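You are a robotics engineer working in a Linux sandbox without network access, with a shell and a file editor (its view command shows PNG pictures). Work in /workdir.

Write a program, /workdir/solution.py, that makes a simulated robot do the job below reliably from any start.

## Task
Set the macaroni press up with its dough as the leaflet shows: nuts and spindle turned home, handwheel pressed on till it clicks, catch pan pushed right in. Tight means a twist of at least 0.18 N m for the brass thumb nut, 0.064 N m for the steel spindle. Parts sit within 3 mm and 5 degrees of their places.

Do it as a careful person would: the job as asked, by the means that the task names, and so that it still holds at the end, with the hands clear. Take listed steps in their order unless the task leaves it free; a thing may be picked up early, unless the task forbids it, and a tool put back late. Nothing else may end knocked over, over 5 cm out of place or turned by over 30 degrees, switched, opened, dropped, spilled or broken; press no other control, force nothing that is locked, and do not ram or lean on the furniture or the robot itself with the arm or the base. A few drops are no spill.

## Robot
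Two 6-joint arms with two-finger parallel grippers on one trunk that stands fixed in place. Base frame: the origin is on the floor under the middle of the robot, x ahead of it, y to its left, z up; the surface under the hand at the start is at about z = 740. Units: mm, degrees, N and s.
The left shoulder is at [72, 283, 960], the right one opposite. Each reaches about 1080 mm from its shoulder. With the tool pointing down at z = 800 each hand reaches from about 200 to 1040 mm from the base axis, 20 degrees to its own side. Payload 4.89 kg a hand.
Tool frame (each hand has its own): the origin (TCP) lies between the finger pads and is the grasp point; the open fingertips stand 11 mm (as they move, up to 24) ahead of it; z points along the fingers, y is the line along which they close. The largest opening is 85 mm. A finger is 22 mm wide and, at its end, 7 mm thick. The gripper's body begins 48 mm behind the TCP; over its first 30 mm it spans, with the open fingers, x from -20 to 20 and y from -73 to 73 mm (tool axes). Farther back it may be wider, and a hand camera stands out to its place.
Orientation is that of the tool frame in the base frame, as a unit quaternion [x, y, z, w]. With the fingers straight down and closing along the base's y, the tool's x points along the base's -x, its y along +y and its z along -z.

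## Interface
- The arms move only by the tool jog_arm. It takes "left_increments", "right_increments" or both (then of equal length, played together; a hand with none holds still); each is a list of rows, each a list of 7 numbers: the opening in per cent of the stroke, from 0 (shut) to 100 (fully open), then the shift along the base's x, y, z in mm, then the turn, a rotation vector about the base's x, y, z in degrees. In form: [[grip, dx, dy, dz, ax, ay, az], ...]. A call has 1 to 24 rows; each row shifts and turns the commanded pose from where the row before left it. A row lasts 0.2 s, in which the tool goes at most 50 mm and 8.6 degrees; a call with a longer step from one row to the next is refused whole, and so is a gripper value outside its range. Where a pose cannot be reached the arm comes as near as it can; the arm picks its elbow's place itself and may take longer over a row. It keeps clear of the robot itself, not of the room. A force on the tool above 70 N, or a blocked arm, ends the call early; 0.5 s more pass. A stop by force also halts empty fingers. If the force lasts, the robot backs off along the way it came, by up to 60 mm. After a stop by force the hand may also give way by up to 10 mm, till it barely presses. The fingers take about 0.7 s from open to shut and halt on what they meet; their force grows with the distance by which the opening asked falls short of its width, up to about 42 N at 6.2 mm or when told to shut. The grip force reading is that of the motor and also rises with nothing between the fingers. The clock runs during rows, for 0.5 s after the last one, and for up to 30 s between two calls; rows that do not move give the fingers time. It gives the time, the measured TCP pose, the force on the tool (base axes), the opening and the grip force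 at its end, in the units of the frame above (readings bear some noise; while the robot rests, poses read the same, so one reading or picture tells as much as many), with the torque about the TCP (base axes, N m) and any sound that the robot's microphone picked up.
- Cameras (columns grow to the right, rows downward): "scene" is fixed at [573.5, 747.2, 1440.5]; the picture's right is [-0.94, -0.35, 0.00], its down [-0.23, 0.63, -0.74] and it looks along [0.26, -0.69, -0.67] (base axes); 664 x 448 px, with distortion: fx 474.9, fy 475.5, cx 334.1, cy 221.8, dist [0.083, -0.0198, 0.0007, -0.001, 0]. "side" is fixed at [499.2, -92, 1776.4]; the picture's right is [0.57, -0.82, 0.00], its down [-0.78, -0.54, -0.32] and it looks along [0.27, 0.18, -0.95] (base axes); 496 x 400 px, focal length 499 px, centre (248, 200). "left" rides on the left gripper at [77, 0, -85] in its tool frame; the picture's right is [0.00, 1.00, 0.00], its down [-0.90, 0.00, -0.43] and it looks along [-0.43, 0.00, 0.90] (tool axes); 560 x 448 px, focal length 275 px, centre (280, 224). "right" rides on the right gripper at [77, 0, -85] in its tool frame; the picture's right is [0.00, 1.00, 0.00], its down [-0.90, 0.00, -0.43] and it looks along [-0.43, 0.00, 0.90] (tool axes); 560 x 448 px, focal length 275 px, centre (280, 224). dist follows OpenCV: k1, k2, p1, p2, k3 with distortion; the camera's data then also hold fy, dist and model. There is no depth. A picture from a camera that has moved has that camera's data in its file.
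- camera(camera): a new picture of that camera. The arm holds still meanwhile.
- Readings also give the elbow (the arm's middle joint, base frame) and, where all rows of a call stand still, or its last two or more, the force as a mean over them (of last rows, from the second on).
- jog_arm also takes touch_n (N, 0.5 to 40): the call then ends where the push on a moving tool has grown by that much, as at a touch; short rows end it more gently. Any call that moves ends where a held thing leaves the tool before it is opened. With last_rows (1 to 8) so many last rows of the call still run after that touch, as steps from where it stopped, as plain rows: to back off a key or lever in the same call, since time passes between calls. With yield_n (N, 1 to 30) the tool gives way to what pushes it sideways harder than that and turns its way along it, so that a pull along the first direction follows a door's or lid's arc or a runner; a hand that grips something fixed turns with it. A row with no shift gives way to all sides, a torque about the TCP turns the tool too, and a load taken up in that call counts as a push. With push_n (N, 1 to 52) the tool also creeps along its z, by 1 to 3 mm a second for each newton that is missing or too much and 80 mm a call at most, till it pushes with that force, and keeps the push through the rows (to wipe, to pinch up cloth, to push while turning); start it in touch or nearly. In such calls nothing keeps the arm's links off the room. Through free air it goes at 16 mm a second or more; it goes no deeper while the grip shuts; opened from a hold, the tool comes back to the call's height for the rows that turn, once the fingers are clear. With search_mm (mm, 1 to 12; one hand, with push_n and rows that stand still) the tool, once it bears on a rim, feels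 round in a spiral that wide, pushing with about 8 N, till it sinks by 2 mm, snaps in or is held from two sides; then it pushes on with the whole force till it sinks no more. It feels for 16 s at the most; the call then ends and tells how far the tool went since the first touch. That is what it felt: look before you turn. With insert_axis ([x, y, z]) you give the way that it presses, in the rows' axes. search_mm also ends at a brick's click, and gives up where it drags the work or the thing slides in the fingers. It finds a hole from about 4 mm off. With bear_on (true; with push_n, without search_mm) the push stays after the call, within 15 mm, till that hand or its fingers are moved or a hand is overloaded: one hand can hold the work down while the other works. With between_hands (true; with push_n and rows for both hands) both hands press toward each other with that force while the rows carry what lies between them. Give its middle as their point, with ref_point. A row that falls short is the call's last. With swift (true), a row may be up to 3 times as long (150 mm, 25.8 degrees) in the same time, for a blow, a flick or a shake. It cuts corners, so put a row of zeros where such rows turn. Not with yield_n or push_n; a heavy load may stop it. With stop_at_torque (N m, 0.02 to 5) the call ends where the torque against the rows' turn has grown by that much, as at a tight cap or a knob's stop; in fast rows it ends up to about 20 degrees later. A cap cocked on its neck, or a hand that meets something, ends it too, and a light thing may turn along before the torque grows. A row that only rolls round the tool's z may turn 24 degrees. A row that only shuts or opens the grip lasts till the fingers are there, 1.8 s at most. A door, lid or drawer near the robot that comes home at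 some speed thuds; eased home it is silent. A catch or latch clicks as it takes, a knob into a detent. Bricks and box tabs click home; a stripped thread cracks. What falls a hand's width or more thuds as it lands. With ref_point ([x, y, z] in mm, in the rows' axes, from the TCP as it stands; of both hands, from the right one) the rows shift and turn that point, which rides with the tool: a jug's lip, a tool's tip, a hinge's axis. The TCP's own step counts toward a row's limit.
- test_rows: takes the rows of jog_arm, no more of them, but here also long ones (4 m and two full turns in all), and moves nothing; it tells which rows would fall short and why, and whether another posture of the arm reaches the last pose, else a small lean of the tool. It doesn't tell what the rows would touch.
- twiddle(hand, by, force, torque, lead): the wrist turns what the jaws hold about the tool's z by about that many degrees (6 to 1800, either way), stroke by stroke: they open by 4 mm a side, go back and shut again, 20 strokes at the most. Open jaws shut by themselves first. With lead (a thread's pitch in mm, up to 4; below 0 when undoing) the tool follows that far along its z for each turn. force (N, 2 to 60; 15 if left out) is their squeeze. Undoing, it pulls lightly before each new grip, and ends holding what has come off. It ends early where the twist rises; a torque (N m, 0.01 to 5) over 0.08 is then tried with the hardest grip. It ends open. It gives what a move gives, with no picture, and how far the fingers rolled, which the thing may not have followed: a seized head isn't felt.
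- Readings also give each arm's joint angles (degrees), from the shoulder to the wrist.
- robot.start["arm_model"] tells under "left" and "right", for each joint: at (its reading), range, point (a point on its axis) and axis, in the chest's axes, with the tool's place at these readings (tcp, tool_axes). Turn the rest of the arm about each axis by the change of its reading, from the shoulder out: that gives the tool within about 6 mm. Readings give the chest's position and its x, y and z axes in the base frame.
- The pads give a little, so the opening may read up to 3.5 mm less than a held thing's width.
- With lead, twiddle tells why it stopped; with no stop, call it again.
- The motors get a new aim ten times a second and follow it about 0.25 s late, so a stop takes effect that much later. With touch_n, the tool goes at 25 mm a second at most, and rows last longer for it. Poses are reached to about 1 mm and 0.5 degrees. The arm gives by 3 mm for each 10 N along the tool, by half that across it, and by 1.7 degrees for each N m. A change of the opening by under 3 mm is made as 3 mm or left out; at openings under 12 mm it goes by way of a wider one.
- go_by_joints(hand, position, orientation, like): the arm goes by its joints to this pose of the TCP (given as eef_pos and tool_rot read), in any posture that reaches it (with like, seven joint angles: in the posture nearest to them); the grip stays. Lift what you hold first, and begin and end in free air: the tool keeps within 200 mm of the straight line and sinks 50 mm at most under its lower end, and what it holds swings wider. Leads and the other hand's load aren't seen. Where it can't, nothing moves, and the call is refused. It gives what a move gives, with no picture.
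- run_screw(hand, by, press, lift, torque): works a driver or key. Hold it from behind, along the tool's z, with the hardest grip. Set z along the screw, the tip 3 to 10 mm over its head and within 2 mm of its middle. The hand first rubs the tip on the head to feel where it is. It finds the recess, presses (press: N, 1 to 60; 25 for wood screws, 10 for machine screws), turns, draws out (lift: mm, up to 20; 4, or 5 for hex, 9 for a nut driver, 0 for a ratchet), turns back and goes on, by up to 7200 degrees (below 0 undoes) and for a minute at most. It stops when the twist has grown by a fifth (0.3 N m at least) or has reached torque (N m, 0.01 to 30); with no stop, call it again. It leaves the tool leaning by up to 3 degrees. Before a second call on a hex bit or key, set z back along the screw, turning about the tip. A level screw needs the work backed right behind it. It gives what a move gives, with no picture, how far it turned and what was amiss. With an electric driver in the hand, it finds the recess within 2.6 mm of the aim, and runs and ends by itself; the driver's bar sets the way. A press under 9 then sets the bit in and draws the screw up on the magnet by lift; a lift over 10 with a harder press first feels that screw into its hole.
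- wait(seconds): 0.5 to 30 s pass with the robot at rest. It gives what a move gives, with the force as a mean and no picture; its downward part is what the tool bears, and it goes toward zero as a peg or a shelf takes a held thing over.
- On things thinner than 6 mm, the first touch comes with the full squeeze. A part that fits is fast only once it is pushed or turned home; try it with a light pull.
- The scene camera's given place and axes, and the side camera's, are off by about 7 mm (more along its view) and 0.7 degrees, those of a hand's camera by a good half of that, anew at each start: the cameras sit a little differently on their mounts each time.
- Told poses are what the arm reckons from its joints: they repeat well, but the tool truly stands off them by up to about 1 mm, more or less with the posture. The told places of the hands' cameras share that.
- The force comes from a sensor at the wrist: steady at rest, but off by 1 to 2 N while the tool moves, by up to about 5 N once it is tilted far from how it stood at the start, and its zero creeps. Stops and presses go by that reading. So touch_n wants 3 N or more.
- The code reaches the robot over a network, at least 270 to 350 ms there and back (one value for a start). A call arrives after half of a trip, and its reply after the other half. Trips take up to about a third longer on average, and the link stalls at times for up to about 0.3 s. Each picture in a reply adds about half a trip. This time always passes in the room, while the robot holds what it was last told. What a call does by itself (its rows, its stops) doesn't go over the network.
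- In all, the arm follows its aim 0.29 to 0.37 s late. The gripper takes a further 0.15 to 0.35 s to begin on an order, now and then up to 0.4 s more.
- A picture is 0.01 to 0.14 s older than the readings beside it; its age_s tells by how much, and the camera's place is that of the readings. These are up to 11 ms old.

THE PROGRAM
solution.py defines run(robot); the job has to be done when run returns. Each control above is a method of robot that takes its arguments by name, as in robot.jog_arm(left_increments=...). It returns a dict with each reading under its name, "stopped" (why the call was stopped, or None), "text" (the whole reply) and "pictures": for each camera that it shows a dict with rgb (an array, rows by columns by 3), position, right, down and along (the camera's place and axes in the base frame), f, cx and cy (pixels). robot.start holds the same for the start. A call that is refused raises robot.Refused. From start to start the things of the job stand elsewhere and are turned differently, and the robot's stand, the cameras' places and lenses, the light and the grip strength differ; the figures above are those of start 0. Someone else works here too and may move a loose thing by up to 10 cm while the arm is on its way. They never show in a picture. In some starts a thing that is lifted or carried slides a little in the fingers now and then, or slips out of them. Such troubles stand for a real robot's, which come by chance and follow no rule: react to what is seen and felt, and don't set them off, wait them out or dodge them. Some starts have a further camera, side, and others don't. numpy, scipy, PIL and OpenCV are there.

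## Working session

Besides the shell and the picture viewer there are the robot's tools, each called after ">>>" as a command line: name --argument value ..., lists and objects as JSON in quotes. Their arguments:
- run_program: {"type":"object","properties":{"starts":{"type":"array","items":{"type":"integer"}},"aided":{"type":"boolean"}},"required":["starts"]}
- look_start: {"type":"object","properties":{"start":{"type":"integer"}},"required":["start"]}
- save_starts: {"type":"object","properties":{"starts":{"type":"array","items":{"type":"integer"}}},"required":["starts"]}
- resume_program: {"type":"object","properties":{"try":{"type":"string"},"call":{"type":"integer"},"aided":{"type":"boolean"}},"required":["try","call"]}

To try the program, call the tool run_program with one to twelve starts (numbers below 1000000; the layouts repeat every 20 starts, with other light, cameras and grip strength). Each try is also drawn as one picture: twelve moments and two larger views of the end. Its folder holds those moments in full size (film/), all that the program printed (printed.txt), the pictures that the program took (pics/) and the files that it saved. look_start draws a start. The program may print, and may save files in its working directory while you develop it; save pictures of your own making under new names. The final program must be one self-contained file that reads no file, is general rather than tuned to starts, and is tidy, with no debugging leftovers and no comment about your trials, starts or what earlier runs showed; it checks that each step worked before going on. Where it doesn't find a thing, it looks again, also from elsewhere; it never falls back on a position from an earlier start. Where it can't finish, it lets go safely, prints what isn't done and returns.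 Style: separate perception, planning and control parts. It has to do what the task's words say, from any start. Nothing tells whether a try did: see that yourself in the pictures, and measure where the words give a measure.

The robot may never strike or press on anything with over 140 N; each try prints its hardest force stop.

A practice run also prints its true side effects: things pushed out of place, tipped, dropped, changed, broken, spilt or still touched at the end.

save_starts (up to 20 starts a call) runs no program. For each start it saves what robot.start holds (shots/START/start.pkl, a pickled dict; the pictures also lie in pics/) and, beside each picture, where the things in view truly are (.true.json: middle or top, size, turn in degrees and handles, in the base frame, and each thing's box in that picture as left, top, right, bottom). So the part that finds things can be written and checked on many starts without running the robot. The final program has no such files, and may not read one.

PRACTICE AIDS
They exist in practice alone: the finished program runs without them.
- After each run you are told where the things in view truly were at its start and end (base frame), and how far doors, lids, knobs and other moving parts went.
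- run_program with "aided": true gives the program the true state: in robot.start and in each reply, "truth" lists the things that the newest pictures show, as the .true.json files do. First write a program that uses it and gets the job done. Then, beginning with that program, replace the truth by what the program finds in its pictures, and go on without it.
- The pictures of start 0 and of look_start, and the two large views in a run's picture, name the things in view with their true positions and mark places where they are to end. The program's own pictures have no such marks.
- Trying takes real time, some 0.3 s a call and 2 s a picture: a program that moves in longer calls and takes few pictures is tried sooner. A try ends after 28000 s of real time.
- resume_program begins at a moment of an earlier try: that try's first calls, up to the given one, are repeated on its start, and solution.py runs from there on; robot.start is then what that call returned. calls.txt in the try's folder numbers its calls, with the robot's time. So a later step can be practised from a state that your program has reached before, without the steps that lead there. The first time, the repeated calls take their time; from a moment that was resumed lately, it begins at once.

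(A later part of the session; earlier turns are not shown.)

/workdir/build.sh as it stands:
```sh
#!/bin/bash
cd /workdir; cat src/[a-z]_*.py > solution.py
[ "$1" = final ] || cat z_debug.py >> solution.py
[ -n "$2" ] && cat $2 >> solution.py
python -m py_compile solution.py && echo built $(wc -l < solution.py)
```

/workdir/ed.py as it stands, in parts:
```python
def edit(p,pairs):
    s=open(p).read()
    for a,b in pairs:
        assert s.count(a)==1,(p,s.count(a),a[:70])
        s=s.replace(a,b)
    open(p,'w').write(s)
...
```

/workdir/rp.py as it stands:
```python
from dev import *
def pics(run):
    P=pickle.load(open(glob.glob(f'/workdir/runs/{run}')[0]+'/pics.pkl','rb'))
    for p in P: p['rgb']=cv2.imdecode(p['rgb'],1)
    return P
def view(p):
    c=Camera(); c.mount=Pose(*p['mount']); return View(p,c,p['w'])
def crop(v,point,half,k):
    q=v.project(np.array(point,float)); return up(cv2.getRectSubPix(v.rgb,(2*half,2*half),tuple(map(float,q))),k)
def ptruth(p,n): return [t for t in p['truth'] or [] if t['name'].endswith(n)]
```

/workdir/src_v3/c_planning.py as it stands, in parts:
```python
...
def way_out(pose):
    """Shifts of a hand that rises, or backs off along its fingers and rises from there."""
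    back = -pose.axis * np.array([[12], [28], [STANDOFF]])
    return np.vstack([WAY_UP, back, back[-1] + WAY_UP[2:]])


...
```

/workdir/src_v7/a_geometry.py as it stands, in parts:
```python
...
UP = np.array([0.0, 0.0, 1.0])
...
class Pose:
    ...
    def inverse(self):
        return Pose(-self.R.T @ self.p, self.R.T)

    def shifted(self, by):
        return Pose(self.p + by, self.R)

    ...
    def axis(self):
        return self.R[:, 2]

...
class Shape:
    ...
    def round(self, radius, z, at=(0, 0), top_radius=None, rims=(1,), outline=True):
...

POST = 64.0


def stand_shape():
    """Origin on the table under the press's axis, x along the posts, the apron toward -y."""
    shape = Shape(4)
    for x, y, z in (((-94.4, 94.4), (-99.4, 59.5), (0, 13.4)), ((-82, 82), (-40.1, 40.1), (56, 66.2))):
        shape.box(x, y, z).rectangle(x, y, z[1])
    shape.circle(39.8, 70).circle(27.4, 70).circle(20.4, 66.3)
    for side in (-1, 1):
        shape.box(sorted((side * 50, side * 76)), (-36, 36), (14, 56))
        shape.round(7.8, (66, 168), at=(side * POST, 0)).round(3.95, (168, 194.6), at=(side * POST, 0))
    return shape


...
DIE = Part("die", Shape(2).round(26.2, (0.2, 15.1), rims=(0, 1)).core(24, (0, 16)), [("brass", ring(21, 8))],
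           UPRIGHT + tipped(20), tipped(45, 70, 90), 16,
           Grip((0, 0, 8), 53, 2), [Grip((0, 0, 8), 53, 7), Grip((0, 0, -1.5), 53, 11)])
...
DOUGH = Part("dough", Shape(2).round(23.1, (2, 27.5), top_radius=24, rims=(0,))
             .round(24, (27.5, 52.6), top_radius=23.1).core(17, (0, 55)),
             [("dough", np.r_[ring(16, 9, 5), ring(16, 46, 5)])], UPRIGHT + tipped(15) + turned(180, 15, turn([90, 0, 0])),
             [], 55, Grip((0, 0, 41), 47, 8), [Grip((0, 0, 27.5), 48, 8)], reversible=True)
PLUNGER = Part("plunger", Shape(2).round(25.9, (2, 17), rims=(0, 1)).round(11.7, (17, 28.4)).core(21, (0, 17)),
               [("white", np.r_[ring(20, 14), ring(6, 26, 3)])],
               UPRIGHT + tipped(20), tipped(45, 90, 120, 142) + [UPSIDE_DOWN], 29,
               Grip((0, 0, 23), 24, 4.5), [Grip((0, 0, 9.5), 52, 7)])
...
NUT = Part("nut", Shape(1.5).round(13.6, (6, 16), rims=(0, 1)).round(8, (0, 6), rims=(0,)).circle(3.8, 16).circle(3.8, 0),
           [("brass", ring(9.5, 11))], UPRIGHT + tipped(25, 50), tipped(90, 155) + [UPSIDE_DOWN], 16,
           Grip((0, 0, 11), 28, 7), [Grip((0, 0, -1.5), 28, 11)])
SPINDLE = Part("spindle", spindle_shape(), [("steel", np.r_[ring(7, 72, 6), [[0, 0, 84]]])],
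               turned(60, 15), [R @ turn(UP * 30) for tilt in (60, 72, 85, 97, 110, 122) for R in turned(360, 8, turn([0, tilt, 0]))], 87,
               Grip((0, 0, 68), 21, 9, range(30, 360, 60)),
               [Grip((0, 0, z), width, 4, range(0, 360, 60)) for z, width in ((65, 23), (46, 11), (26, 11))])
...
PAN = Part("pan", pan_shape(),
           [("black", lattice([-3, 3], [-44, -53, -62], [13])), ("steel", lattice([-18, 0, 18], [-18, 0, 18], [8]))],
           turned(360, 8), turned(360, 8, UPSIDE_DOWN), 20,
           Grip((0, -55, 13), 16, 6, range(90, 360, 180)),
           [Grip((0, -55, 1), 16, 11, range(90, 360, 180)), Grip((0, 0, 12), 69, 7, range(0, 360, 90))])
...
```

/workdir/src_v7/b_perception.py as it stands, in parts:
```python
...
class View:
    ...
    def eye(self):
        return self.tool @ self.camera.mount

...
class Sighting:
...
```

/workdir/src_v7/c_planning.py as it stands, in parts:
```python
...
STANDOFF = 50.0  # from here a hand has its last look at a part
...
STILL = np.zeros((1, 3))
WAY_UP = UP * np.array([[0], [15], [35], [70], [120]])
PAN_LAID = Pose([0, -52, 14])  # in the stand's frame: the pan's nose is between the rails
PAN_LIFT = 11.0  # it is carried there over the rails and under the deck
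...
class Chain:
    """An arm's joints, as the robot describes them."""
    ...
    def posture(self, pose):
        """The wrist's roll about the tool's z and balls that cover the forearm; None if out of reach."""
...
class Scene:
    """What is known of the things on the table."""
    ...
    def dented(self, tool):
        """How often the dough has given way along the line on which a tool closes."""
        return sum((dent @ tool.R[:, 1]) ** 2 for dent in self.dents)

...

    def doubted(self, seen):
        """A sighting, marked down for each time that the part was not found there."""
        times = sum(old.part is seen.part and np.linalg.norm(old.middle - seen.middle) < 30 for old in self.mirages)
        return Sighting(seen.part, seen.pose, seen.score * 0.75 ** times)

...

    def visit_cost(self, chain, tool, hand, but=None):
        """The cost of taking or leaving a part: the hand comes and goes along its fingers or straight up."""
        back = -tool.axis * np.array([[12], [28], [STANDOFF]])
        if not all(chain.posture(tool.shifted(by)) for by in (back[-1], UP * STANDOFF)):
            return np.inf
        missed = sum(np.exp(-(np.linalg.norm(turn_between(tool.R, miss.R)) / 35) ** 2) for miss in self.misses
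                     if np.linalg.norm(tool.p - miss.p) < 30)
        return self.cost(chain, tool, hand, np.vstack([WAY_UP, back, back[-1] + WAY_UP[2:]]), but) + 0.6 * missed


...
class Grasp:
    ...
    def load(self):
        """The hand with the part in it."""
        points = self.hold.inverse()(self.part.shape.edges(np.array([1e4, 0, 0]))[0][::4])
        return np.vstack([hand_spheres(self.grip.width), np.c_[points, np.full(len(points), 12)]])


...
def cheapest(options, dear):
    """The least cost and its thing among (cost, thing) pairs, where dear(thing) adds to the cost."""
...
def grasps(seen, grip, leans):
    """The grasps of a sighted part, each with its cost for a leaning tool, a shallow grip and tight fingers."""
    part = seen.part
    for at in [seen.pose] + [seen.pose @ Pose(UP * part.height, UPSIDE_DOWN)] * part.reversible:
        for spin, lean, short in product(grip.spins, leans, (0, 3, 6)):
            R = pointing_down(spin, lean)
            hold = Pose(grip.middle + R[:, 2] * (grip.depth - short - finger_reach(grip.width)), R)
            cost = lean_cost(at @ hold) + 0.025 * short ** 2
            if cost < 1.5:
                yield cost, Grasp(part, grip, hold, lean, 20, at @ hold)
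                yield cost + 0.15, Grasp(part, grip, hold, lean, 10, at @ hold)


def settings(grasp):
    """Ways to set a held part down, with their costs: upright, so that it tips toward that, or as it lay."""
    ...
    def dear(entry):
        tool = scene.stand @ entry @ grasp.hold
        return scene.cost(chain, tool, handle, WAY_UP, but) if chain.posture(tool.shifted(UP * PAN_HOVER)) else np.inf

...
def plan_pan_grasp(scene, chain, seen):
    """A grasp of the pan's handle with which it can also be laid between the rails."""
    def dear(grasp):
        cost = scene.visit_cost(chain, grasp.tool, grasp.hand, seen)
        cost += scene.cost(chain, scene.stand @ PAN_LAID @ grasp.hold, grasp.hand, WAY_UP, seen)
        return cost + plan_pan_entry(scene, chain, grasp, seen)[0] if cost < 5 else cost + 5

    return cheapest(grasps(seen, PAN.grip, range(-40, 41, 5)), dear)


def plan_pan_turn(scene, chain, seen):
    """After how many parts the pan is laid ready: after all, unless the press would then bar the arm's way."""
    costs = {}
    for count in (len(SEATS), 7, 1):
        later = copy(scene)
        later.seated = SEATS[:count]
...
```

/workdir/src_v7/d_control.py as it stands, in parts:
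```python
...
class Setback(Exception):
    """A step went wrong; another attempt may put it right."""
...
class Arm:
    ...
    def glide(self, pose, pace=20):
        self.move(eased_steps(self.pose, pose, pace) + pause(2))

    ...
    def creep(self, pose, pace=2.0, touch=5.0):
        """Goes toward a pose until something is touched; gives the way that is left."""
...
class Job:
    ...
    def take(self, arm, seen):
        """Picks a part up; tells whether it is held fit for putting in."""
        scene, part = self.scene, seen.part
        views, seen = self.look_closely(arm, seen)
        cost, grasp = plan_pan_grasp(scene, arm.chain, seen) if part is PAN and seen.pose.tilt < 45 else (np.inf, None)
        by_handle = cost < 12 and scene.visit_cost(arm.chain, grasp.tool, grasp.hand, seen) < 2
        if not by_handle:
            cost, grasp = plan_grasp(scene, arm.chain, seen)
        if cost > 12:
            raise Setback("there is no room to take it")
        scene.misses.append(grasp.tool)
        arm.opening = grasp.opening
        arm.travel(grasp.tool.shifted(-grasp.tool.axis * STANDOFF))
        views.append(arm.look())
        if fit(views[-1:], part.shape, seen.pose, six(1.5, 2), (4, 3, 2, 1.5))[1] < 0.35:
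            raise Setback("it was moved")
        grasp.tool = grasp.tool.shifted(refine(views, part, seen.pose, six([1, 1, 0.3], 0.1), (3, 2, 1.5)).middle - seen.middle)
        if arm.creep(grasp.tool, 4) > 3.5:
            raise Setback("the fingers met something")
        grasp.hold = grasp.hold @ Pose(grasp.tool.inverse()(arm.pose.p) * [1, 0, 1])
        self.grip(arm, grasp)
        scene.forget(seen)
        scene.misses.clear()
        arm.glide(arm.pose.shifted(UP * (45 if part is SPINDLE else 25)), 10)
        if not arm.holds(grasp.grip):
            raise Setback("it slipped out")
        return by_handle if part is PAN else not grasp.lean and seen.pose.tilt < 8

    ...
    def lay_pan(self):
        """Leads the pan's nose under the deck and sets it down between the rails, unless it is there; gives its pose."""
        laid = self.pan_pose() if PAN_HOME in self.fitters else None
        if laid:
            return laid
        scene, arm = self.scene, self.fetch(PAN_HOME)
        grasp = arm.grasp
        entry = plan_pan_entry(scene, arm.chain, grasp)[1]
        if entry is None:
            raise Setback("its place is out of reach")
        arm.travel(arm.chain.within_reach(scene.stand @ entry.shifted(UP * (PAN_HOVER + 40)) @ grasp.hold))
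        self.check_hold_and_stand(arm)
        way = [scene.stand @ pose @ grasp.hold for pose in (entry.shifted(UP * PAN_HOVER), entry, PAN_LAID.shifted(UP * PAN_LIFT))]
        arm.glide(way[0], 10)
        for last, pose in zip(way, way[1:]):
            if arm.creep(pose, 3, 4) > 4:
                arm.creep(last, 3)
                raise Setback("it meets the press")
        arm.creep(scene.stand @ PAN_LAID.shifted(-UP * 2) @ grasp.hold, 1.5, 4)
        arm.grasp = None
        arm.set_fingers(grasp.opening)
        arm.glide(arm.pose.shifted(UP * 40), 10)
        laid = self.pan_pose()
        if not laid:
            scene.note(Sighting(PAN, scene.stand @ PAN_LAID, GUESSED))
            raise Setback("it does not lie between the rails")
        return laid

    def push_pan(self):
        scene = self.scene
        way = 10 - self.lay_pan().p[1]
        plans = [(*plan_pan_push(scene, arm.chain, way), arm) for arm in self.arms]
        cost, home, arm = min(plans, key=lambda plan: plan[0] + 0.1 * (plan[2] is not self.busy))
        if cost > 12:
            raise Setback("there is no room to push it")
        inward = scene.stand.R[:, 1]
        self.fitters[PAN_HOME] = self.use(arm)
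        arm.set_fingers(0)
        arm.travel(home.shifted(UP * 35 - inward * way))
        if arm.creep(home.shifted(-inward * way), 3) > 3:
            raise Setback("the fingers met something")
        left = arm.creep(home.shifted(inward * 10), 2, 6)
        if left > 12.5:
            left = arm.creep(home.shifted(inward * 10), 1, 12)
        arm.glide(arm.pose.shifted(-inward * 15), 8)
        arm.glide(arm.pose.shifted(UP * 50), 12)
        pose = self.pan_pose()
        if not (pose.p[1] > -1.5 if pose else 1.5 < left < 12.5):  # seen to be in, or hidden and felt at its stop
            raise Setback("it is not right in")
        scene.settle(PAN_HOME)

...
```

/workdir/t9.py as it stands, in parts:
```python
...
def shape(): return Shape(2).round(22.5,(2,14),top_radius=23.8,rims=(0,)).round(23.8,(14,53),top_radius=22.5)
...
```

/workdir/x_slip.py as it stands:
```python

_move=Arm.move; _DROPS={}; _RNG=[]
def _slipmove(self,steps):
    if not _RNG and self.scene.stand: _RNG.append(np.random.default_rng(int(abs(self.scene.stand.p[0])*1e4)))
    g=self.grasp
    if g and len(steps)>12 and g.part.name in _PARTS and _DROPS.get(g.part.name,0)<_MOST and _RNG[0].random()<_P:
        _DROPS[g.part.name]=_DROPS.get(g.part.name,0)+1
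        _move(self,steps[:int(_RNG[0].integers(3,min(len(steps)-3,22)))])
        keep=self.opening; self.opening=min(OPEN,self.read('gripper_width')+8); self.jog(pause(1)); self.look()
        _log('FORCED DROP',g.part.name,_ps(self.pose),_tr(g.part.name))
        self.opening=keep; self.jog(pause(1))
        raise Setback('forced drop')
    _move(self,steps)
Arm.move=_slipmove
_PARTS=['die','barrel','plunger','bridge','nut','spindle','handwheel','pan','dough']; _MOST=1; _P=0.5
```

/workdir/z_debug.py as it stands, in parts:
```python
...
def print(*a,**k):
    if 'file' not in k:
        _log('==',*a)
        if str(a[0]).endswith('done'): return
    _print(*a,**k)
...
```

```bash
cd /workdir && cat > e90.py <<'E'
from ed import *
edit(C,[('''    def doubted(self, seen):''','''    def way_out(self, seen):
        """The shift that brings a part out from under the deck, so that it can rise."""
        x, y, z = self.stand.inverse()(seen.pose(seen.part.shape.points)).T
        side, clear = np.sign(y.mean()), DECK[1][1] + 4
        under = (np.abs(x) < DECK[0][1]) & (z < DECK[2][0])
        return self.stand.R[:, 1] * side * (clear - (side * y[under]).min(initial=clear))

    def doubted(self, seen):'''),
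('''    def visit_cost(self, chain, tool, hand, but=None):
        """The cost of taking or leaving a part: the hand comes and goes along its fingers or straight up."""
        back = -tool.axis * np.array([[12], [28], [STANDOFF]])
        if not all(chain.posture(tool.shifted(by)) for by in (back[-1], UP * STANDOFF)):
            return np.inf
''','''    def visit_cost(self, chain, tool, hand, but=None):
        """The cost of taking or leaving a part: the hand comes and goes along its fingers, or out and up."""
        back, out = -tool.axis * np.array([[0], [12], [28], [STANDOFF]]), self.way_out(but) if but else STILL[0]
        if not all(chain.posture(tool.shifted(by)) for by in (back[-1], out + UP * STANDOFF)):
            return np.inf
'''),
("np.vstack([WAY_UP, back, back[-1] + WAY_UP[2:]])","np.vstack([out + WAY_UP, back, back[-1] + WAY_UP[2:]])"),
('''    part = seen.part
    options = list(grasps(seen, part.grip, [0]))
    if seen.pose.tilt > 12 or part is PAN:
        leans = {0, -128, 128, *range(-165, 181, 15)}
        grips = [*part.other_grips] + [part.grip] * (part is not DOUGH)
        options += [(cost + 0.3 + min(cost for cost, _ in settings(grasp)), grasp)
                    for grip in grips for cost, grasp in grasps(seen, grip, leans) if grasp.fits]
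    return cheapest(options, lambda grasp: scene.visit_cost(chain, grasp.tool, grasp.hand, seen)
                    + 0.8 * (part is DOUGH) * scene.dented(grasp.tool))
''','''    def dear(grasp):
        return scene.visit_cost(chain, grasp.tool, grasp.hand, seen) + 0.8 * (part is DOUGH) * scene.dented(grasp.tool)

    part = seen.part
    detour = 0.3 if seen.pose.tilt > 12 or part is PAN else 1.0
    straight = cheapest(grasps(seen, part.grip, [0]), dear)
    if straight[0] < detour:
        return straight
    leans, grips = {0, -128, 128, *range(-165, 181, 15)}, [*part.other_grips] + [part.grip] * (part is not DOUGH)
    leaning = cheapest([(cost + detour + min(cost for cost, _ in settings(grasp)), grasp)
                        for grip in grips for cost, grasp in grasps(seen, grip, leans) if grasp.fits], dear)
    return min(straight, leaning, key=lambda plan: plan[0])
'''),
])
edit(A,[('''POST = 64.0
''','''POST = 64.0
DECK = (-82, 82), (-40.1, 40.1), (56, 66.2)
'''),("((-82, 82), (-40.1, 40.1), (56, 66.2))):","DECK):")])
edit(D,[('''        arm.glide(arm.pose.shifted(UP * (45 if part is SPINDLE else 25)), 10)
''','''        out = scene.way_out(seen)
        if out.any():
            arm.creep(arm.pose.shifted(UP * 8), 3)
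            if arm.creep(arm.pose.shifted(out), 3) > 4:
                raise Setback("it is caught under the deck")
        arm.glide(arm.pose.shifted(UP * (45 if part is SPINDLE else 25)), 10)
'''),
("else not grasp.lean and seen.pose.tilt < 8","else grasp.grip is part.grip and not grasp.lean and seen.pose.tilt < 8"),
('''        arm.creep(scene.stand @ PAN_LAID.shifted(-UP * 2) @ grasp.hold, 1.5, 4)
''','''        for aside in (0, 2, -2, 0):  # where it bears early, it is on a rail
            over, down = (scene.stand @ PAN_LAID.shifted([aside, 0, z]) @ grasp.hold for z in (PAN_LIFT, -2))
            arm.creep(over)
            if arm.creep(down, 1.5, 4) < 5.3:
                break
'''),
("if not (pose.p[1] > -1.5 if pose else","if not (-1.5 < pose.p[1] < 3.5 if pose else"),
])
E
python e90.py && grep -n "def creep" -A9 src/d_control.py | head -12; cat x_drop.py x_fall.py | head -60
```

```text
96:    def creep(self, pose, pace=2.0, touch=5.0):
97-        """Goes toward a pose until something is touched; gives the way that is left."""
98-        start = self.pose
99-        angle = np.linalg.norm(turn_between(start.R, pose.R))
100-        count = int(max(np.linalg.norm(pose.p - start.p) / pace, angle / 2)) + 1
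101-        if not self.jog(steps_through([between(start, pose, 0, i / count) for i in range(count + 1)]), touch_n=touch):
102-            self.jog(pause(2))
103-        return (pose.p - self.pose.p) @ unit(pose.p - start.p)
104-
105-    def grip_force(self):

def _assemble(self):
    self.attempt("right side", self.get_to_know, self.right, [BRIDGE, NUT, SPINDLE, HANDWHEEL])
    self.attempt("left side", self.get_to_know, self.left, [DIE, BARREL, DOUGH, PLUNGER, PAN])
    rng=np.random.default_rng(int(abs(self.scene.stand.p[0])*1000))
    by={s.part.name:s for s in [*SEATS,PAN_HOME]}
    for name in _PLAN:
        seat=by[name]
        for cycle in range(_CYCLES+1):
            if _T[0]>_LIMIT: return
            t0=_T[0]
            if not self.tried('TEST',self.attempt,name,self.fetch,seat):
                _print('RESULT',name,cycle,'FAILED'); _log('RESULT',name,cycle,'FAILED'); self.tried('x',self.free_hand,True); break
            arm=self.busy; arm.look()
            _log('RESULT',name,cycle,f'{_T[0]-t0:.0f}s',_tr(name))
            if cycle==_CYCLES:
                self.tried('x',self.free_hand,False); break
            R=turn(unit([*rng.normal(size=2),0])*rng.uniform(0,_TILT)) @ arm.pose.R
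            self.tried('drop',arm.glide,arm.pose.shifted(UP*rng.uniform(20,150)),30)
            if arm.chain.posture(Pose(arm.pose.p,R)): self.tried('drop',arm.glide,Pose(arm.pose.p,R),30)
            arm.opening=arm.read('gripper_width')+8; arm.jog(pause(1))
            _log('DROP',name,_ps(arm.pose))
            self.free_hand(False)
Job.assemble=_assemble
_CYCLES,_LIMIT,_TILT=3,650,12; ATTEMPTS=5
_PLAN=['spindle','pan','nut']

_WAYS=[(34,61),(31,46.9),(31,49.5),(14,61)]
def run(robot):
    try:
        job=Job(robot); scene=job.scene
        job.attempt("left side", job.get_to_know, job.left, [DIE, BARREL, DOUGH, PLUNGER, PAN])
        job.attempt("die", job.put_in, SEATS[0])
        seat=SEATS[2]; got={}
        def first():
            got['arm']=job.fetch(seat); got['tool']=job.bring(got['arm'],seat)
        job.attempt('dough',first)
        arm,tool=got['arm'],got['tool']; home=tool.shifted(-UP*seat.rest)
        def where():
            arm.look(); t=[t for t in _TRUTH['last'] if t['name'].endswith('dough')][0]
            return np.array(t['centre']),t['tilt']
        out=[]
        for k in range(20):
            height,width=_WAYS[k%len(_WAYS)]
            arm.glide(home.shifted(UP*height),8)
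            a,ta=where(); at=arm.pose; ff=arm.grip_force()
            arm.opening=width; arm.jog(pause(4)); w=arm.read('gripper_width')
            b,tb=where()
            d=(b-a)@at.R
            _log('FALL',k%len(_WAYS),f'h{a[2]-849:.0f} ff{ff:.1f} w{w} tilt {ta} {tb} z{b[2]:.0f} d {d[0]:.1f} {d[1]:.1f}')
            out.append(f'{k%len(_WAYS)}:{np.hypot(*d[:2]):.1f}')
            if abs(b[2]-849)>3 and tb>20: break
            arm.set_fingers(62)
            b,tb=where()
            if k==0: off=at.p-a
            arm.glide(Pose([*(b+off)[:2],home.p[2]],home.R),8)
            arm.opening=PINCH; arm.jog(pause(1))
            if arm.grip_force()<1.3:
                arm.set_fingers(62); arm.opening=PINCH-1.5; arm.jog(pause(1))
        _print(' '.join(out))
```

```bash
cd /workdir && ./build.sh debug x_slip.py && cat > t81.py <<'E'
from rp import *
import time
st=pickle.load(open(glob.glob('shots/*/start.pkl')[0],'rb'))
ch=Chain(st,'left'); P=pics('034_start245'); sc=Scene(); sc.stand=Pose(*P[-1]['stand'])
print(sc.stand.p,sc.stand.yaw)
for part,p,R in ((DIE,[0,-50,13.4],np.eye(3)),(DIE,[10,-40,13.4],np.eye(3)),(DIE,[0,-75,13.4],np.eye(3)),(NUT,[10,-38,13.4],np.eye(3)),(NUT,[0,-25,13.4],np.eye(3)),(PLUNGER,[0,-50,13.4],np.eye(3)),(PAN,[0,-50,14],np.eye(3))):
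    s=Sighting(part,sc.stand@Pose(p,R),0.7); sc.loose=[s]; t=time.time()
    c,g=(plan_pan_grasp if part is PAN else plan_grasp)(sc,ch,s)
    print(part.name,p,'out',(sc.way_out(s)@sc.stand.R).round(1),f'{c:.2f}',g and (g.grip.middle,g.lean,g.spare,f'{sc.visit_cost(ch,g.tool,g.hand,s):.2f}',(sc.stand.inverse()@g.tool).axis.round(2)),f'{time.time()-t:.1f}s')
E
OMP_NUM_THREADS=1 python t81.py
```

```text
built 2030
[676.37   1.68 740.18] 172.91115494050112
die [0, -50, 13.4] out [ -0.  -20.3  -0. ] 1.64 ((0, 0, 8), 15, 20, '0.62', array([ 0.  ,  0.26, -0.97])) 4.5s
die [10, -40, 13.4] out [ -0.  -30.3  -0. ] 2.48 ((0, 0, 8), -45, 20, '0.75', array([ 0.18,  0.68, -0.71])) 8.4s
die [0, -75, 13.4] out [0. 0. 0.] 0.23 ((0, 0, 8), 0, 20, '0.23', array([ 0., -0., -1.])) 0.3s
nut [10, -38, 13.4] out [ -0.  -19.7  -0. ] 2.42 ((0, 0, 11), 30, 20, '1.05', array([ 0.  ,  0.5 , -0.87])) 4.9s
nut [0, -25, 13.4] out [ -0.  -32.7  -0. ] 3.47 ((0, 0, 11), -45, 10, '1.57', array([ 0.  ,  0.71, -0.71])) 6.2s
plunger [0, -50, 13.4] out [ -0. -20.  -0.] 1.48 ((0, 0, 23), 30, 20, '0.11', array([ 0.  ,  0.5 , -0.87])) 3.3s
pan [0, -50, 14] out [ -0.  -28.8  -0. ] 0.18 ((0, -55, 13), 10, 20, '0.08', array([ 0.  ,  0.17, -0.98])) 0.5s
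```

>>> run_program --starts '[245,246,258,262,263,267,274,277]' --aided true

```text
start 245: the program ran to its end; ended at 1790 s after 711 calls; force stops 0; side effects: press barrel was dropped, not set down; press nut1 was dropped, not set down; press wheel was dropped, not set down; picture: runs/035_start245/film.png
truly, at the start (base frame, mm): red press stand middle [678.0, 22.0, 837.0], turned 173.0 degrees; brass macaroni die middle [510.0, 188.0, 755.0], turned -119.0 degrees; steel barrel middle [744.0, 217.0, 786.0], turned 134.0 degrees; pasta dough middle [541.0, 414.0, 764.0], turned 2.0 degrees; white plunger middle [638.0, 214.0, 763.0], turned -90.0 degrees; red press bridge middle [536.0, -168.0, 756.0], turned -79.0 degrees; steel catch pan middle [673.0, 363.0, 757.0], turned -103.0 degrees; brass thumb nut middle [631.0, -141.0, 757.0], turned -176.0 degrees; brass thumb nut middle [599.0, -296.0, 757.0], turned -27.0 degrees; steel spindle middle [718.0, -279.0, 792.0], turned -94.0 degrees; black handwheel middle [763.0, -171.0, 762.0], turned -63.0 degrees; dough board middle [636.0, 259.0, 744.0], turned -90.0 degrees; press leaflet middle [919.0, 244.0, 873.0], turned -87.0 degrees; fittings board middle [641.0, -219.0, 759.0], turned -94.0 degrees; blue t-shirt middle [648.0, 604.0, 784.0], its own corners (two of the hem, then the upper outer ends) [[759.0, 608.0, 743.0], [645.0, 605.0, 741.0], [748.0, 675.0, 741.0], [723.0, 545.0, 741.0]], the middle of its top edge [525.0, 636.0, 743.0], 12% lying open
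truly, at the end (base frame, mm): red press stand middle [678.0, 22.0, 837.0], turned 173.0 degrees; brass macaroni die middle [676.0, 3.0, 814.0], turned 168.0 degrees; steel barrel middle [676.0, 3.0, 847.0], turned 12.0 degrees; pasta dough middle [673.0, 3.0, 849.0], turned -68.0 degrees; white plunger middle [675.0, 2.0, 891.0], turned -113.0 degrees; red press bridge middle [675.0, 2.0, 915.0], turned 172.0 degrees; steel catch pan middle [678.0, 20.0, 764.0], turned 173.0 degrees; brass thumb nut middle [612.0, 11.0, 930.0], turned -61.0 degrees; brass thumb nut middle [739.0, -6.0, 930.0], turned 69.0 degrees; steel spindle middle [675.0, 2.0, 950.0], turned -149.0 degrees; black handwheel middle [675.0, 2.0, 995.0], turned 156.0 degrees; red napkin middle [619.0, -509.0, 758.0], its own corners [[614.0, -594.0, 741.0], [532.0, -475.0, 741.0], [562.0, -463.0, 741.0], [718.0, -476.0, 741.0]], 29% lying open; blue t-shirt middle [648.0, 604.0, 784.0], its own corners (two of the hem, then the upper outer ends) [[759.0, 608.0, 743.0], [645.0, 605.0, 741.0], [748.0, 675.0, 741.0], [723.0, 545.0, 741.0]], the middle of its top edge [525.0, 636.0, 743.0], 12% lying open; dough board middle [636.0, 259.0, 744.0], turned -90.0 degrees; fittings board middle [641.0, -219.0, 759.0], turned -94.0 degrees
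barrel: forced drop
barrel: it is not where it was
barrel: it is not where it was
dough: it gives way in the fingers
dough: forced drop
dough: it gives way in the fingers
nut: forced drop
nut: the fingers missed it
handwheel: forced drop

start 246: the program ran to its end; ended at 1620 s after 668 calls; force stops 0; side effects: press dough broken; picture: runs/035_start246/film.png
truly, at the start (base frame, mm): red press stand middle [638.0, -129.0, 837.0], turned 177.0 degrees; brass macaroni die middle [521.0, 73.0, 757.0], turned 28.0 degrees; steel barrel middle [756.0, 32.0, 784.0], turned 26.0 degrees; pasta dough middle [522.0, 266.0, 764.0], turned -154.0 degrees; white plunger middle [636.0, 35.0, 763.0], turned -75.0 degrees; red press bridge middle [548.0, -369.0, 756.0], turned -82.0 degrees; steel catch pan middle [744.0, 207.0, 759.0], turned 3.0 degrees; brass thumb nut middle [631.0, -276.0, 757.0], turned -16.0 degrees; brass thumb nut middle [627.0, -399.0, 757.0], turned -82.0 degrees; steel spindle middle [723.0, -401.0, 792.0], turned -82.0 degrees; black handwheel middle [736.0, -326.0, 762.0], turned 145.0 degrees; dough board middle [640.0, 110.0, 744.0], turned -90.0 degrees; fittings board middle [637.0, -357.0, 759.0], turned -82.0 degrees; blue t-shirt middle [647.0, 455.0, 784.0], its own corners (two of the hem, then the upper outer ends) [[759.0, 458.0, 743.0], [645.0, 455.0, 741.0], [747.0, 526.0, 741.0], [723.0, 395.0, 741.0]], the middle of its top edge [524.0, 486.0, 743.0], 12% lying open; press leaflet middle [916.0, 84.0, 873.0], turned -89.0 degrees; red napkin middle [619.0, -658.0, 758.0], its own corners [[614.0, -743.0, 741.0], [533.0, -625.0, 741.0], [562.0, -613.0, 741.0], [719.0, -625.0, 741.0]], 29% lying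 open
truly, at the end (base frame, mm): red press stand middle [638.0, -129.0, 837.0], turned 177.0 degrees; brass macaroni die middle [637.0, -149.0, 814.0], turned 25.0 degrees; steel barrel middle [636.0, -149.0, 847.0], turned 51.0 degrees; pasta dough middle [577.0, 279.0, 764.0], turned 71.0 degrees; white plunger middle [636.0, 35.0, 763.0], turned -75.0 degrees; red press bridge middle [548.0, -369.0, 756.0], turned -82.0 degrees; steel catch pan middle [744.0, 207.0, 759.0], turned 3.0 degrees; brass thumb nut middle [631.0, -276.0, 757.0], turned -16.0 degrees; brass thumb nut middle [627.0, -399.0, 757.0], turned -82.0 degrees; steel spindle middle [723.0, -401.0, 792.0], turned -82.0 degrees; black handwheel middle [736.0, -326.0, 762.0], turned 145.0 degrees; blue t-shirt middle [647.0, 455.0, 784.0], its own corners (two of the hem, then the upper outer ends) [[759.0, 458.0, 743.0], [645.0, 455.0, 741.0], [747.0, 526.0, 741.0], [723.0, 395.0, 741.0]], the middle of its top edge [524.0, 486.0, 743.0], 12% lying open; fittings board middle [637.0, -357.0, 759.0], turned -82.0 degrees; red napkin middle [619.0, -658.0, 758.0], its own corners [[614.0, -743.0, 741.0], [533.0, -625.0, 741.0], [562.0, -613.0, 741.0], [719.0, -625.0, 741.0]], 29% lying open
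dough: forced drop
dough: it gives way in the fingers
dough: it gives way in the fingers
dough: it is not where it was
dough: it slipped out
dough: it is not where it was
dough: the fingers missed it
dough: the fingers missed it
dough: it is not where it was
dough: it is not where it was
dough: it is not where it was
dough: it is not where it was
dough: it is not where it was
dough: it is not where it was
press: dough: given up
Not in place: dough, plunger, bridge, nut, nut, spindle, handwheel, pan

start 258: the program ran to its end; ended at 3994 s after 1406 calls; force stops 1, the hardest at 70 N; side effects: press nut0 was dropped, not set down; press spindle was dropped, not set down; press die was dropped, not set down; picture: runs/035_start258/film.png
truly, at the start (base frame, mm): red press stand middle [767.0, 15.0, 837.0], turned 13.0 degrees; brass macaroni die middle [631.0, 233.0, 757.0], turned -89.0 degrees; steel barrel middle [859.0, 157.0, 782.0], turned -2.0 degrees; pasta dough middle [632.0, 334.0, 776.0], turned -38.0 degrees; white plunger middle [706.0, 181.0, 763.0], turned -88.0 degrees; red press bridge middle [673.0, -217.0, 756.0], turned -85.0 degrees; steel catch pan middle [795.0, 279.0, 759.0], turned 52.0 degrees; brass thumb nut middle [769.0, -214.0, 757.0], turned 89.0 degrees; brass thumb nut middle [708.0, -337.0, 748.0], turned 86.0 degrees; steel spindle middle [821.0, -251.0, 792.0], turned -86.0 degrees; black handwheel middle [808.0, -152.0, 762.0], turned -86.0 degrees; fittings board middle [737.0, -202.0, 759.0], turned -86.0 degrees; dough board middle [740.0, 260.0, 744.0], turned -90.0 degrees; red napkin middle [719.0, -509.0, 758.0], its own corners [[714.0, -594.0, 741.0], [632.0, -475.0, 741.0], [662.0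, -463.0, 741.0], [818.0, -476.0, 741.0]], 29% lying open
truly, at the end (base frame, mm): red press stand middle [767.0, 15.0, 837.0], turned 13.0 degrees; brass macaroni die middle [763.0, 35.0, 814.0], turned -37.0 degrees; steel barrel middle [763.0, 35.0, 847.0], turned -138.0 degrees; pasta dough middle [763.0, 36.0, 849.0], turned 35.0 degrees; white plunger middle [762.0, 36.0, 891.0], turned 5.0 degrees; red press bridge middle [762.0, 34.0, 915.0], turned -167.0 degrees; steel catch pan middle [776.0, -27.0, 766.0], turned 15.0 degrees; brass thumb nut middle [700.0, 21.0, 930.0], turned 20.0 degrees; brass thumb nut middle [825.0, 49.0, 930.0], turned -164.0 degrees; steel spindle middle [790.0, -247.0, 758.0], turned 114.0 degrees; black handwheel middle [815.0, -154.0, 762.0], turned -86.0 degrees; red napkin middle [719.0, -509.0, 758.0], its own corners [[714.0, -594.0, 741.0], [632.0, -475.0, 741.0], [662.0, -463.0, 741.0], [818.0, -476.0, 741.0]], 29% lying open; blue t-shirt middle [748.0, 604.0, 784.0], its own corners (two of the hem, then the upper outer ends) [[859.0, 608.0, 743.0], [745.0, 605.0, 741.0], [848.0, 675.0, 741.0], [823.0, 545.0, 741.0]], the middle of its top edge [625.0, 636.0, 743.0], 12% lying open
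die: stopped in row 6 (left hand): the held thing left the tool; the commanded pose is now the measured one
die: stopped in row 8 (left hand): the held thing left the tool; the commanded pose is now the measured one
barrel: forced drop
plunger: stopped in row 6 (left hand): the held thing left the tool; the commanded pose is now the measured one
plunger: forced drop
nut: forced drop
nut: the fingers missed it
nut: the fingers missed it
nut: the fingers missed it
nut: the fingers missed it
nut: the fingers missed it
nut: the fingers missed it
nut: the fingers missed it
nut: the fingers missed it
nut: the fingers missed it
pan laid ready: stopped in row 6 (left hand): the held thing left the tool; the commanded pose is now the measured one
spindle: forced drop
spindle: the fingers missed it
spindle: stopped in row 16 (right hand): the held thing left the tool; the commanded pose is now the measured one
spindle: it does not go into its holder
spindle: it does not go into its holder
spindle: it does not go into its holder
spindle: the fingers met something
spindle: the fingers missed it
spindle: it is not where it was
spindle: its holder is not to be seen
spindle: its holder is not to be seen
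spindle: its holder is not to be seen
spindle: stopped in row 1 (right hand): the held thing left the tool; the commanded pose is now the measured one
spindle: the fingers missed it
spindle: the fingers missed it
spindle: the fingers missed it
spindle: stopped in row 1 (right hand): the force on the tool passed its limit at 70 N (the readings are from after the stop); the commanded pose is now the measured one
spindle: it does not go into its holder
spindle: it does not go into its holder
press: spindle: given up
Not in place: spindle, handwheel, pan

start 262: the program ran to its end; ended at 3001 s after 1220 calls; force stops 0; side effects: press dish was dropped, not set down; press nut0 was dropped, not set down; press dough was dropped, not set down; press barrel was dropped, not set down; press die was dropped, not set down; picture: runs/035_start262/film.png
truly, at the start (base frame, mm): red press stand middle [683.0, -131.0, 837.0], turned -164.0 degrees; brass macaroni die middle [592.0, 73.0, 757.0], turned -154.0 degrees; steel barrel middle [791.0, 34.0, 786.0], turned -137.0 degrees; pasta dough middle [649.0, 177.0, 776.0], turned -48.0 degrees; white plunger middle [701.0, 64.0, 763.0], turned -86.0 degrees; red press bridge middle [580.0, -352.0, 756.0], turned 87.0 degrees; steel catch pan middle [764.0, 200.0, 759.0], turned -101.0 degrees; brass thumb nut middle [677.0, -273.0, 757.0], turned -127.0 degrees; brass thumb nut middle [667.0, -424.0, 757.0], turned 137.0 degrees; steel spindle middle [759.0, -413.0, 792.0], turned -89.0 degrees; black handwheel middle [777.0, -342.0, 762.0], turned 97.0 degrees; fittings board middle [677.0, -360.0, 759.0], turned -89.0 degrees; dough board middle [696.0, 108.0, 744.0], turned -86.0 degrees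; red napkin middle [669.0, -658.0, 758.0], its own corners [[664.0, -743.0, 741.0], [583.0, -625.0, 741.0], [612.0, -613.0, 741.0], [769.0, -625.0, 741.0]], 29% lying open; blue t-shirt middle [697.0, 455.0, 784.0], its own corners (two of the hem, then the upper outer ends) [[809.0, 458.0, 743.0], [695.0, 455.0, 741.0], [797.0, 526.0, 741.0], [773.0, 395.0, 741.0]], the middle of its top edge [574.0, 486.0, 743.0], 12% lying open; press leaflet middle [958.0, 92.0, 873.0], turned -87.0 degrees
truly, at the end (base frame, mm): red press stand middle [683.0, -132.0, 837.0], turned -164.0 degrees; brass macaroni die middle [690.0, -151.0, 814.0], turned 161.0 degrees; steel barrel middle [690.0, -150.0, 847.0], turned 38.0 degrees; pasta dough middle [689.0, -152.0, 849.0], turned 79.0 degrees; white plunger middle [688.0, -150.0, 891.0], turned 161.0 degrees; red press bridge middle [689.0, -151.0, 915.0], turned -164.0 degrees; steel catch pan middle [682.0, -133.0, 764.0], turned -161.0 degrees; brass thumb nut middle [627.0, -169.0, 930.0], turned -49.0 degrees; brass thumb nut middle [750.0, -133.0, 930.0], turned -112.0 degrees; steel spindle middle [689.0, -151.0, 950.0], turned -128.0 degrees; black handwheel middle [689.0, -151.0, 995.0], turned 96.0 degrees; blue t-shirt middle [697.0, 454.0, 782.0], its own corners (two of the hem, then the upper outer ends) [[809.0, 458.0, 743.0], [695.0, 455.0, 741.0], [795.0, 529.0, 741.0], [773.0, 395.0, 741.0]], the middle of its top edge [574.0, 486.0, 743.0], 12% lying open; fittings board middle [677.0, -360.0, 759.0], turned -89.0 degrees; red napkin middle [669.0, -658.0, 758.0], its own corners [[664.0, -743.0, 741.0], [583.0, -625.0, 741.0], [612.0, -613.0, 741.0], [769.0, -625.0, 741.0]], 29% lying open
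die: forced drop
die: it is not where it was
die: it is not to be seen
die: it is not to be seen
die: it is not to be seen
die: stopped in row 14 (left hand): the held thing left the tool; the commanded pose is now the measured one
barrel: forced drop
dough: forced drop
dough: it gives way in the fingers
dough: stopped in row 21 (left hand): the held thing left the tool; the commanded pose is now the measured one
plunger: stopped in row 6 (left hand): the held thing left the tool; the commanded pose is now the measured one
nut: forced drop
nut: stopped in row 5 (right hand): the held thing left the tool; the commanded pose is now the measured one
nut: stopped in row 6 (right hand): the held thing left the tool; the commanded pose is now the measured one
pan: stopped in row 6 (left hand): the held thing left the tool; the commanded pose is now the measured one
pan: forced drop
pan: it is not right in
pan: it is not right in
pan: it is not right in
pan: it is not right in
pan: it is not right in
pan: it is not right in
pan: it is not right in
pan: it is not right in
pan: it is not right in
pan: it is not right in
pan: it is not right in

start 263: the program ran to its end; ended at 1413 s after 565 calls; force stops 0; side effects: press dish was dropped, not set down; press wheel was dropped, not set down; press nut1 was dropped, not set down; picture: runs/035_start263/film.png
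truly, at the start (base frame, mm): red press stand middle [708.0, -25.0, 837.0], turned 31.0 degrees; brass macaroni die middle [567.0, 200.0, 756.0], turned 88.0 degrees; steel barrel middle [775.0, 165.0, 786.0], turned -90.0 degrees; pasta dough middle [610.0, 300.0, 776.0], turned -74.0 degrees; white plunger middle [692.0, 165.0, 763.0], turned -90.0 degrees; red press bridge middle [596.0, -250.0, 756.0], turned 83.0 degrees; steel catch pan middle [763.0, 310.0, 758.0], turned 75.0 degrees; brass thumb nut middle [660.0, -186.0, 757.0], turned 26.0 degrees; brass thumb nut middle [694.0, -342.0, 757.0], turned -87.0 degrees; steel spindle middle [770.0, -315.0, 792.0], turned -90.0 degrees; black handwheel middle [787.0, -252.0, 762.0], turned 105.0 degrees; fittings board middle [690.0, -260.0, 759.0], turned -90.0 degrees; red napkin middle [669.0, -558.0, 758.0], its own corners [[664.0, -643.0, 741.0], [583.0, -525.0, 741.0], [612.0, -513.0, 741.0], [769.0, -525.0, 741.0]], 29% lying open; dough board middle [690.0, 210.0, 744.0], turned -90.0 degrees; blue t-shirt middle [697.0, 555.0, 784.0], its own corners (two of the hem, then the upper outer ends) [[809.0, 558.0, 743.0], [695.0, 555.0, 741.0], [797.0, 626.0, 741.0], [773.0, 495.0, 741.0]], the middle of its top edge [574.0, 586.0, 743.0], 12% lying open
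truly, at the end (base frame, mm): red press stand middle [708.0, -25.0, 837.0], turned 31.0 degrees; brass macaroni die middle [698.0, -8.0, 814.0], turned 64.0 degrees; steel barrel middle [698.0, -7.0, 847.0], turned -59.0 degrees; pasta dough middle [700.0, -6.0, 849.0], turned -76.0 degrees; white plunger middle [697.0, -8.0, 891.0], turned -99.0 degrees; red press bridge middle [698.0, -8.0, 915.0], turned 31.0 degrees; steel catch pan middle [708.0, -21.0, 764.0], turned 31.0 degrees; brass thumb nut middle [753.0, 25.0, 930.0], turned 93.0 degrees; brass thumb nut middle [643.0, -41.0, 930.0], turned -1.0 degrees; steel spindle middle [698.0, -8.0, 950.0], turned -113.0 degrees; black handwheel middle [698.0, -8.0, 995.0], turned -18.0 degrees; blue t-shirt middle [697.0, 555.0, 784.0], its own corners (two of the hem, then the upper outer ends) [[809.0, 558.0, 743.0], [695.0, 555.0, 741.0], [797.0, 626.0, 741.0], [773.0, 495.0, 741.0]], the middle of its top edge [574.0, 586.0, 743.0], 12% lying open; red napkin middle [669.0, -558.0, 758.0], its own corners [[664.0, -643.0, 741.0], [583.0, -525.0, 741.0], [612.0, -513.0, 741.0], [769.0, -525.0, 741.0]], 29% lying open; fittings board middle [690.0, -260.0, 759.0], turned -90.0 degrees; dough board middle [690.0, 210.0, 744.0], turned -90.0 degrees
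pan laid ready: forced drop
nut: forced drop
handwheel: forced drop

start 267: the program ran to its end; ended at 3509 s after 1300 calls; force stops 0; side effects: press nut0 was dropped, not set down; press dish was dropped, not set down; press dough was dropped, not set down; press spindle was dropped, not set down; press barrel was dropped, not set down; press bridge was dropped, not set down; picture: runs/035_start267/film.png
truly, at the start (base frame, mm): red press stand middle [597.0, -29.0, 837.0], turned -149.0 degrees; brass macaroni die middle [522.0, 177.0, 756.0], turned -124.0 degrees; steel barrel middle [730.0, 165.0, 786.0], turned -93.0 degrees; pasta dough middle [507.0, 311.0, 771.0], turned 2.0 degrees; white plunger middle [595.0, 261.0, 763.0], turned -93.0 degrees; red press bridge middle [544.0, -262.0, 756.0], turned -90.0 degrees; steel catch pan middle [690.0, 268.0, 759.0], turned -93.0 degrees; brass thumb nut middle [650.0, -263.0, 757.0], turned 178.0 degrees; brass thumb nut middle [603.0, -308.0, 757.0], turned -174.0 degrees; steel spindle middle [713.0, -317.0, 792.0], turned -90.0 degrees; black handwheel middle [732.0, -226.0, 762.0], turned 151.0 degrees; fittings board middle [634.0, -262.0, 759.0], turned -90.0 degrees; dough board middle [647.0, 215.0, 744.0], turned -93.0 degrees; press leaflet middle [912.0, 142.0, 873.0], turned -86.0 degrees; red napkin middle [619.0, -559.0, 758.0], its own corners [[614.0, -644.0, 741.0], [532.0, -525.0, 741.0], [562.0, -513.0, 741.0], [718.0, -526.0, 741.0]], 29% lying open; blue t-shirt middle [648.0, 554.0, 784.0], its own corners (two of the hem, then the upper outer ends) [[759.0, 558.0, 743.0], [645.0, 555.0, 741.0], [748.0, 625.0, 741.0], [723.0, 495.0, 741.0]], the middle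 of its top edge [525.0, 586.0, 743.0], 12% lying open
truly, at the end (base frame, mm): red press stand middle [597.0, -30.0, 837.0], turned -148.0 degrees; brass macaroni die middle [607.0, -47.0, 814.0], turned 179.0 degrees; steel barrel middle [607.0, -46.0, 847.0], turned -66.0 degrees; pasta dough middle [608.0, -48.0, 849.0], turned 81.0 degrees; white plunger middle [608.0, -47.0, 891.0], turned -106.0 degrees; red press bridge middle [608.0, -47.0, 915.0], turned -147.0 degrees; steel catch pan middle [555.0, 51.0, 761.0], turned -155.0 degrees; brass thumb nut middle [553.0, -81.0, 930.0], turned -7.0 degrees; brass thumb nut middle [662.0, -13.0, 930.0], turned -46.0 degrees; steel spindle middle [608.0, -47.0, 950.0], turned -53.0 degrees; black handwheel middle [608.0, -47.0, 995.0], turned 176.0 degrees; blue t-shirt middle [648.0, 554.0, 784.0], its own corners (two of the hem, then the upper outer ends) [[759.0, 558.0, 743.0], [645.0, 555.0, 741.0], [748.0, 625.0, 741.0], [723.0, 495.0, 741.0]], the middle of its top edge [525.0, 586.0, 743.0], 12% lying open; red napkin middle [619.0, -559.0, 758.0], its own corners [[614.0, -644.0, 741.0], [532.0, -525.0, 741.0], [562.0, -513.0, 741.0], [718.0, -526.0, 741.0]], 29% lying open; fittings board middle [634.0, -262.0, 759.0], turned -90.0 degrees; dough board middle [647.0, 215.0, 744.0], turned -93.0 degrees
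die: it was moved
barrel: forced drop
dough: forced drop
bridge: forced drop
nut: forced drop
spindle: forced drop
pan: forced drop
pan: it is not where it was
pan: it is not where it was
pan: it is not where it was
pan: it is not where it was
pan: it is not where it was
pan: it is not where it was
pan: it is not where it was
pan: it is not where it was
pan: it is not where it was
pan: it is not where it was
pan: it is not where it was
pan: it is not where it was
pan: it is not where it was
press: pan: given up
Not in place: pan

start 274: the program ran to its end; ended at 1402 s after 543 calls; force stops 0; side effects: none; picture: runs/035_start274/film.png
truly, at the start (base frame, mm): red press stand middle [644.0, 62.0, 837.0], turned -22.0 degrees; brass macaroni die middle [599.0, 246.0, 757.0], turned 163.0 degrees; steel barrel middle [802.0, 242.0, 786.0], turned -128.0 degrees; pasta dough middle [539.0, 453.0, 764.0], turned -146.0 degrees; white plunger middle [661.0, 368.0, 763.0], turned 60.0 degrees; red press bridge middle [600.0, -160.0, 756.0], turned -90.0 degrees; steel catch pan middle [782.0, 374.0, 759.0], turned -55.0 degrees; brass thumb nut middle [707.0, -97.0, 757.0], turned -120.0 degrees; brass thumb nut middle [616.0, -289.0, 748.0], turned -48.0 degrees; steel spindle middle [770.0, -215.0, 792.0], turned -90.0 degrees; black handwheel middle [801.0, -140.0, 762.0], turned -79.0 degrees; dough board middle [690.0, 310.0, 744.0], turned -90.0 degrees; fittings board middle [690.0, -160.0, 759.0], turned -90.0 degrees; blue t-shirt middle [698.0, 654.0, 784.0], its own corners (two of the hem, then the upper outer ends) [[809.0, 658.0, 743.0], [695.0, 655.0, 741.0], [798.0, 725.0, 741.0], [773.0, 595.0, 741.0]], the middle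 of its top edge [575.0, 686.0, 743.0], 12% lying open; press leaflet middle [957.0, 276.0, 873.0], turned -90.0 degrees; red napkin middle [669.0, -459.0, 758.0], its own corners [[664.0, -544.0, 741.0], [582.0, -425.0, 741.0], [612.0, -413.0, 741.0], [768.0, -426.0, 741.0]], 29% lying open
truly, at the end (base frame, mm): red press stand middle [644.0, 63.0, 837.0], turned -22.0 degrees; brass macaroni die middle [652.0, 81.0, 814.0], turned -160.0 degrees; steel barrel middle [652.0, 80.0, 847.0], turned -150.0 degrees; pasta dough middle [651.0, 82.0, 849.0], turned 64.0 degrees; white plunger middle [652.0, 81.0, 891.0], turned 24.0 degrees; red press bridge middle [652.0, 81.0, 915.0], turned 158.0 degrees; steel catch pan middle [645.0, 65.0, 764.0], turned -22.0 degrees; brass thumb nut middle [592.0, 105.0, 930.0], turned 4.0 degrees; brass thumb nut middle [711.0, 57.0, 930.0], turned 171.0 degrees; steel spindle middle [652.0, 81.0, 950.0], turned -100.0 degrees; black handwheel middle [652.0, 81.0, 995.0], turned -41.0 degrees; red napkin middle [669.0, -459.0, 758.0], its own corners [[664.0, -544.0, 741.0], [582.0, -425.0, 741.0], [612.0, -413.0, 741.0], [768.0, -426.0, 741.0]], 29% lying open; dough board middle [690.0, 310.0, 744.0], turned -90.0 degrees; blue t-shirt middle [697.0, 654.0, 784.0], its own corners (two of the hem, then the upper outer ends) [[809.0, 658.0, 743.0], [695.0, 655.0, 741.0], [797.0, 726.0, 741.0], [773.0, 595.0, 741.0]], the middle of its top edge [575.0, 686.0, 743.0], 12% lying open
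dough: stopped in row 6 (left hand): the held thing left the tool; the commanded pose is now the measured one
dough: forced drop
plunger: forced drop
nut: forced drop
nut: stopped in row 6 (right hand): the held thing left the tool; the commanded pose is now the measured one

start 277: the program ran to its end; ended at 2777 s after 897 calls; force stops 0; side effects: press spindle was dropped, not set down; press die was dropped, not set down; press plunger was dropped, not set down; picture: runs/035_start277/film.png
truly, at the start (base frame, mm): red press stand middle [715.0, -30.0, 837.0], turned 12.0 degrees; brass macaroni die middle [573.0, 139.0, 757.0], turned -84.0 degrees; steel barrel middle [776.0, 157.0, 786.0], turned -91.0 degrees; pasta dough middle [603.0, 236.0, 776.0], turned -58.0 degrees; white plunger middle [693.0, 159.0, 763.0], turned -91.0 degrees; red press bridge middle [592.0, -254.0, 756.0], turned -94.0 degrees; steel catch pan middle [721.0, 304.0, 758.0], turned -7.0 degrees; brass thumb nut middle [691.0, -176.0, 757.0], turned 167.0 degrees; brass thumb nut middle [660.0, -343.0, 757.0], turned 177.0 degrees; steel spindle middle [758.0, -319.0, 792.0], turned -94.0 degrees; black handwheel middle [759.0, -259.0, 762.0], turned 79.0 degrees; dough board middle [692.0, 204.0, 744.0], turned -91.0 degrees; fittings board middle [682.0, -259.0, 759.0], turned -94.0 degrees; sauce ramekin middle [788.0, -313.0, 1450.0], turned -90.0 degrees
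truly, at the end (base frame, mm): red press stand middle [715.0, -30.0, 837.0], turned 12.0 degrees; brass macaroni die middle [710.0, -12.0, 814.0], turned -64.0 degrees; steel barrel middle [710.0, -12.0, 847.0], turned -79.0 degrees; pasta dough middle [712.0, -11.0, 849.0], turned -70.0 degrees; white plunger middle [710.0, -12.0, 891.0], turned -103.0 degrees; red press bridge middle [711.0, -10.0, 915.0], turned 12.0 degrees; steel catch pan middle [725.0, -79.0, 764.0], turned 11.0 degrees; brass thumb nut middle [773.0, 2.0, 930.0], turned -83.0 degrees; brass thumb nut middle [648.0, -24.0, 930.0], turned -73.0 degrees; steel spindle middle [869.0, -102.0, 749.0], turned 76.0 degrees; black handwheel middle [759.0, -259.0, 762.0], turned 79.0 degrees; blue t-shirt middle [698.0, 554.0, 784.0], its own corners (two of the hem, then the upper outer ends) [[809.0, 558.0, 743.0], [695.0, 555.0, 741.0], [798.0, 625.0, 741.0], [773.0, 495.0, 741.0]], the middle of its top edge [575.0, 586.0, 743.0], 12% lying open; red napkin middle [669.0, -559.0, 758.0], its own corners [[664.0, -644.0, 741.0], [582.0, -525.0, 741.0], [612.0, -513.0, 741.0], [768.0, -526.0, 741.0]], 29% lying open; fittings board middle [682.0, -259.0, 759.0], turned -94.0 degrees
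die: forced drop
plunger: forced drop
spindle: forced drop
spindle: it is not where it was
spindle: it is not where it was
spindle: it is not to be seen
spindle: it is not to be seen
spindle: it is not where it was
spindle: it is not where it was
spindle: it is not where it was
spindle: it is not where it was
spindle: it is not to be seen
spindle: it is not where it was
spindle: it is not where it was
spindle: it is not to be seen
spindle: it is not to be seen
press: spindle: given up
Not in place: spindle, handwheel, pan
```

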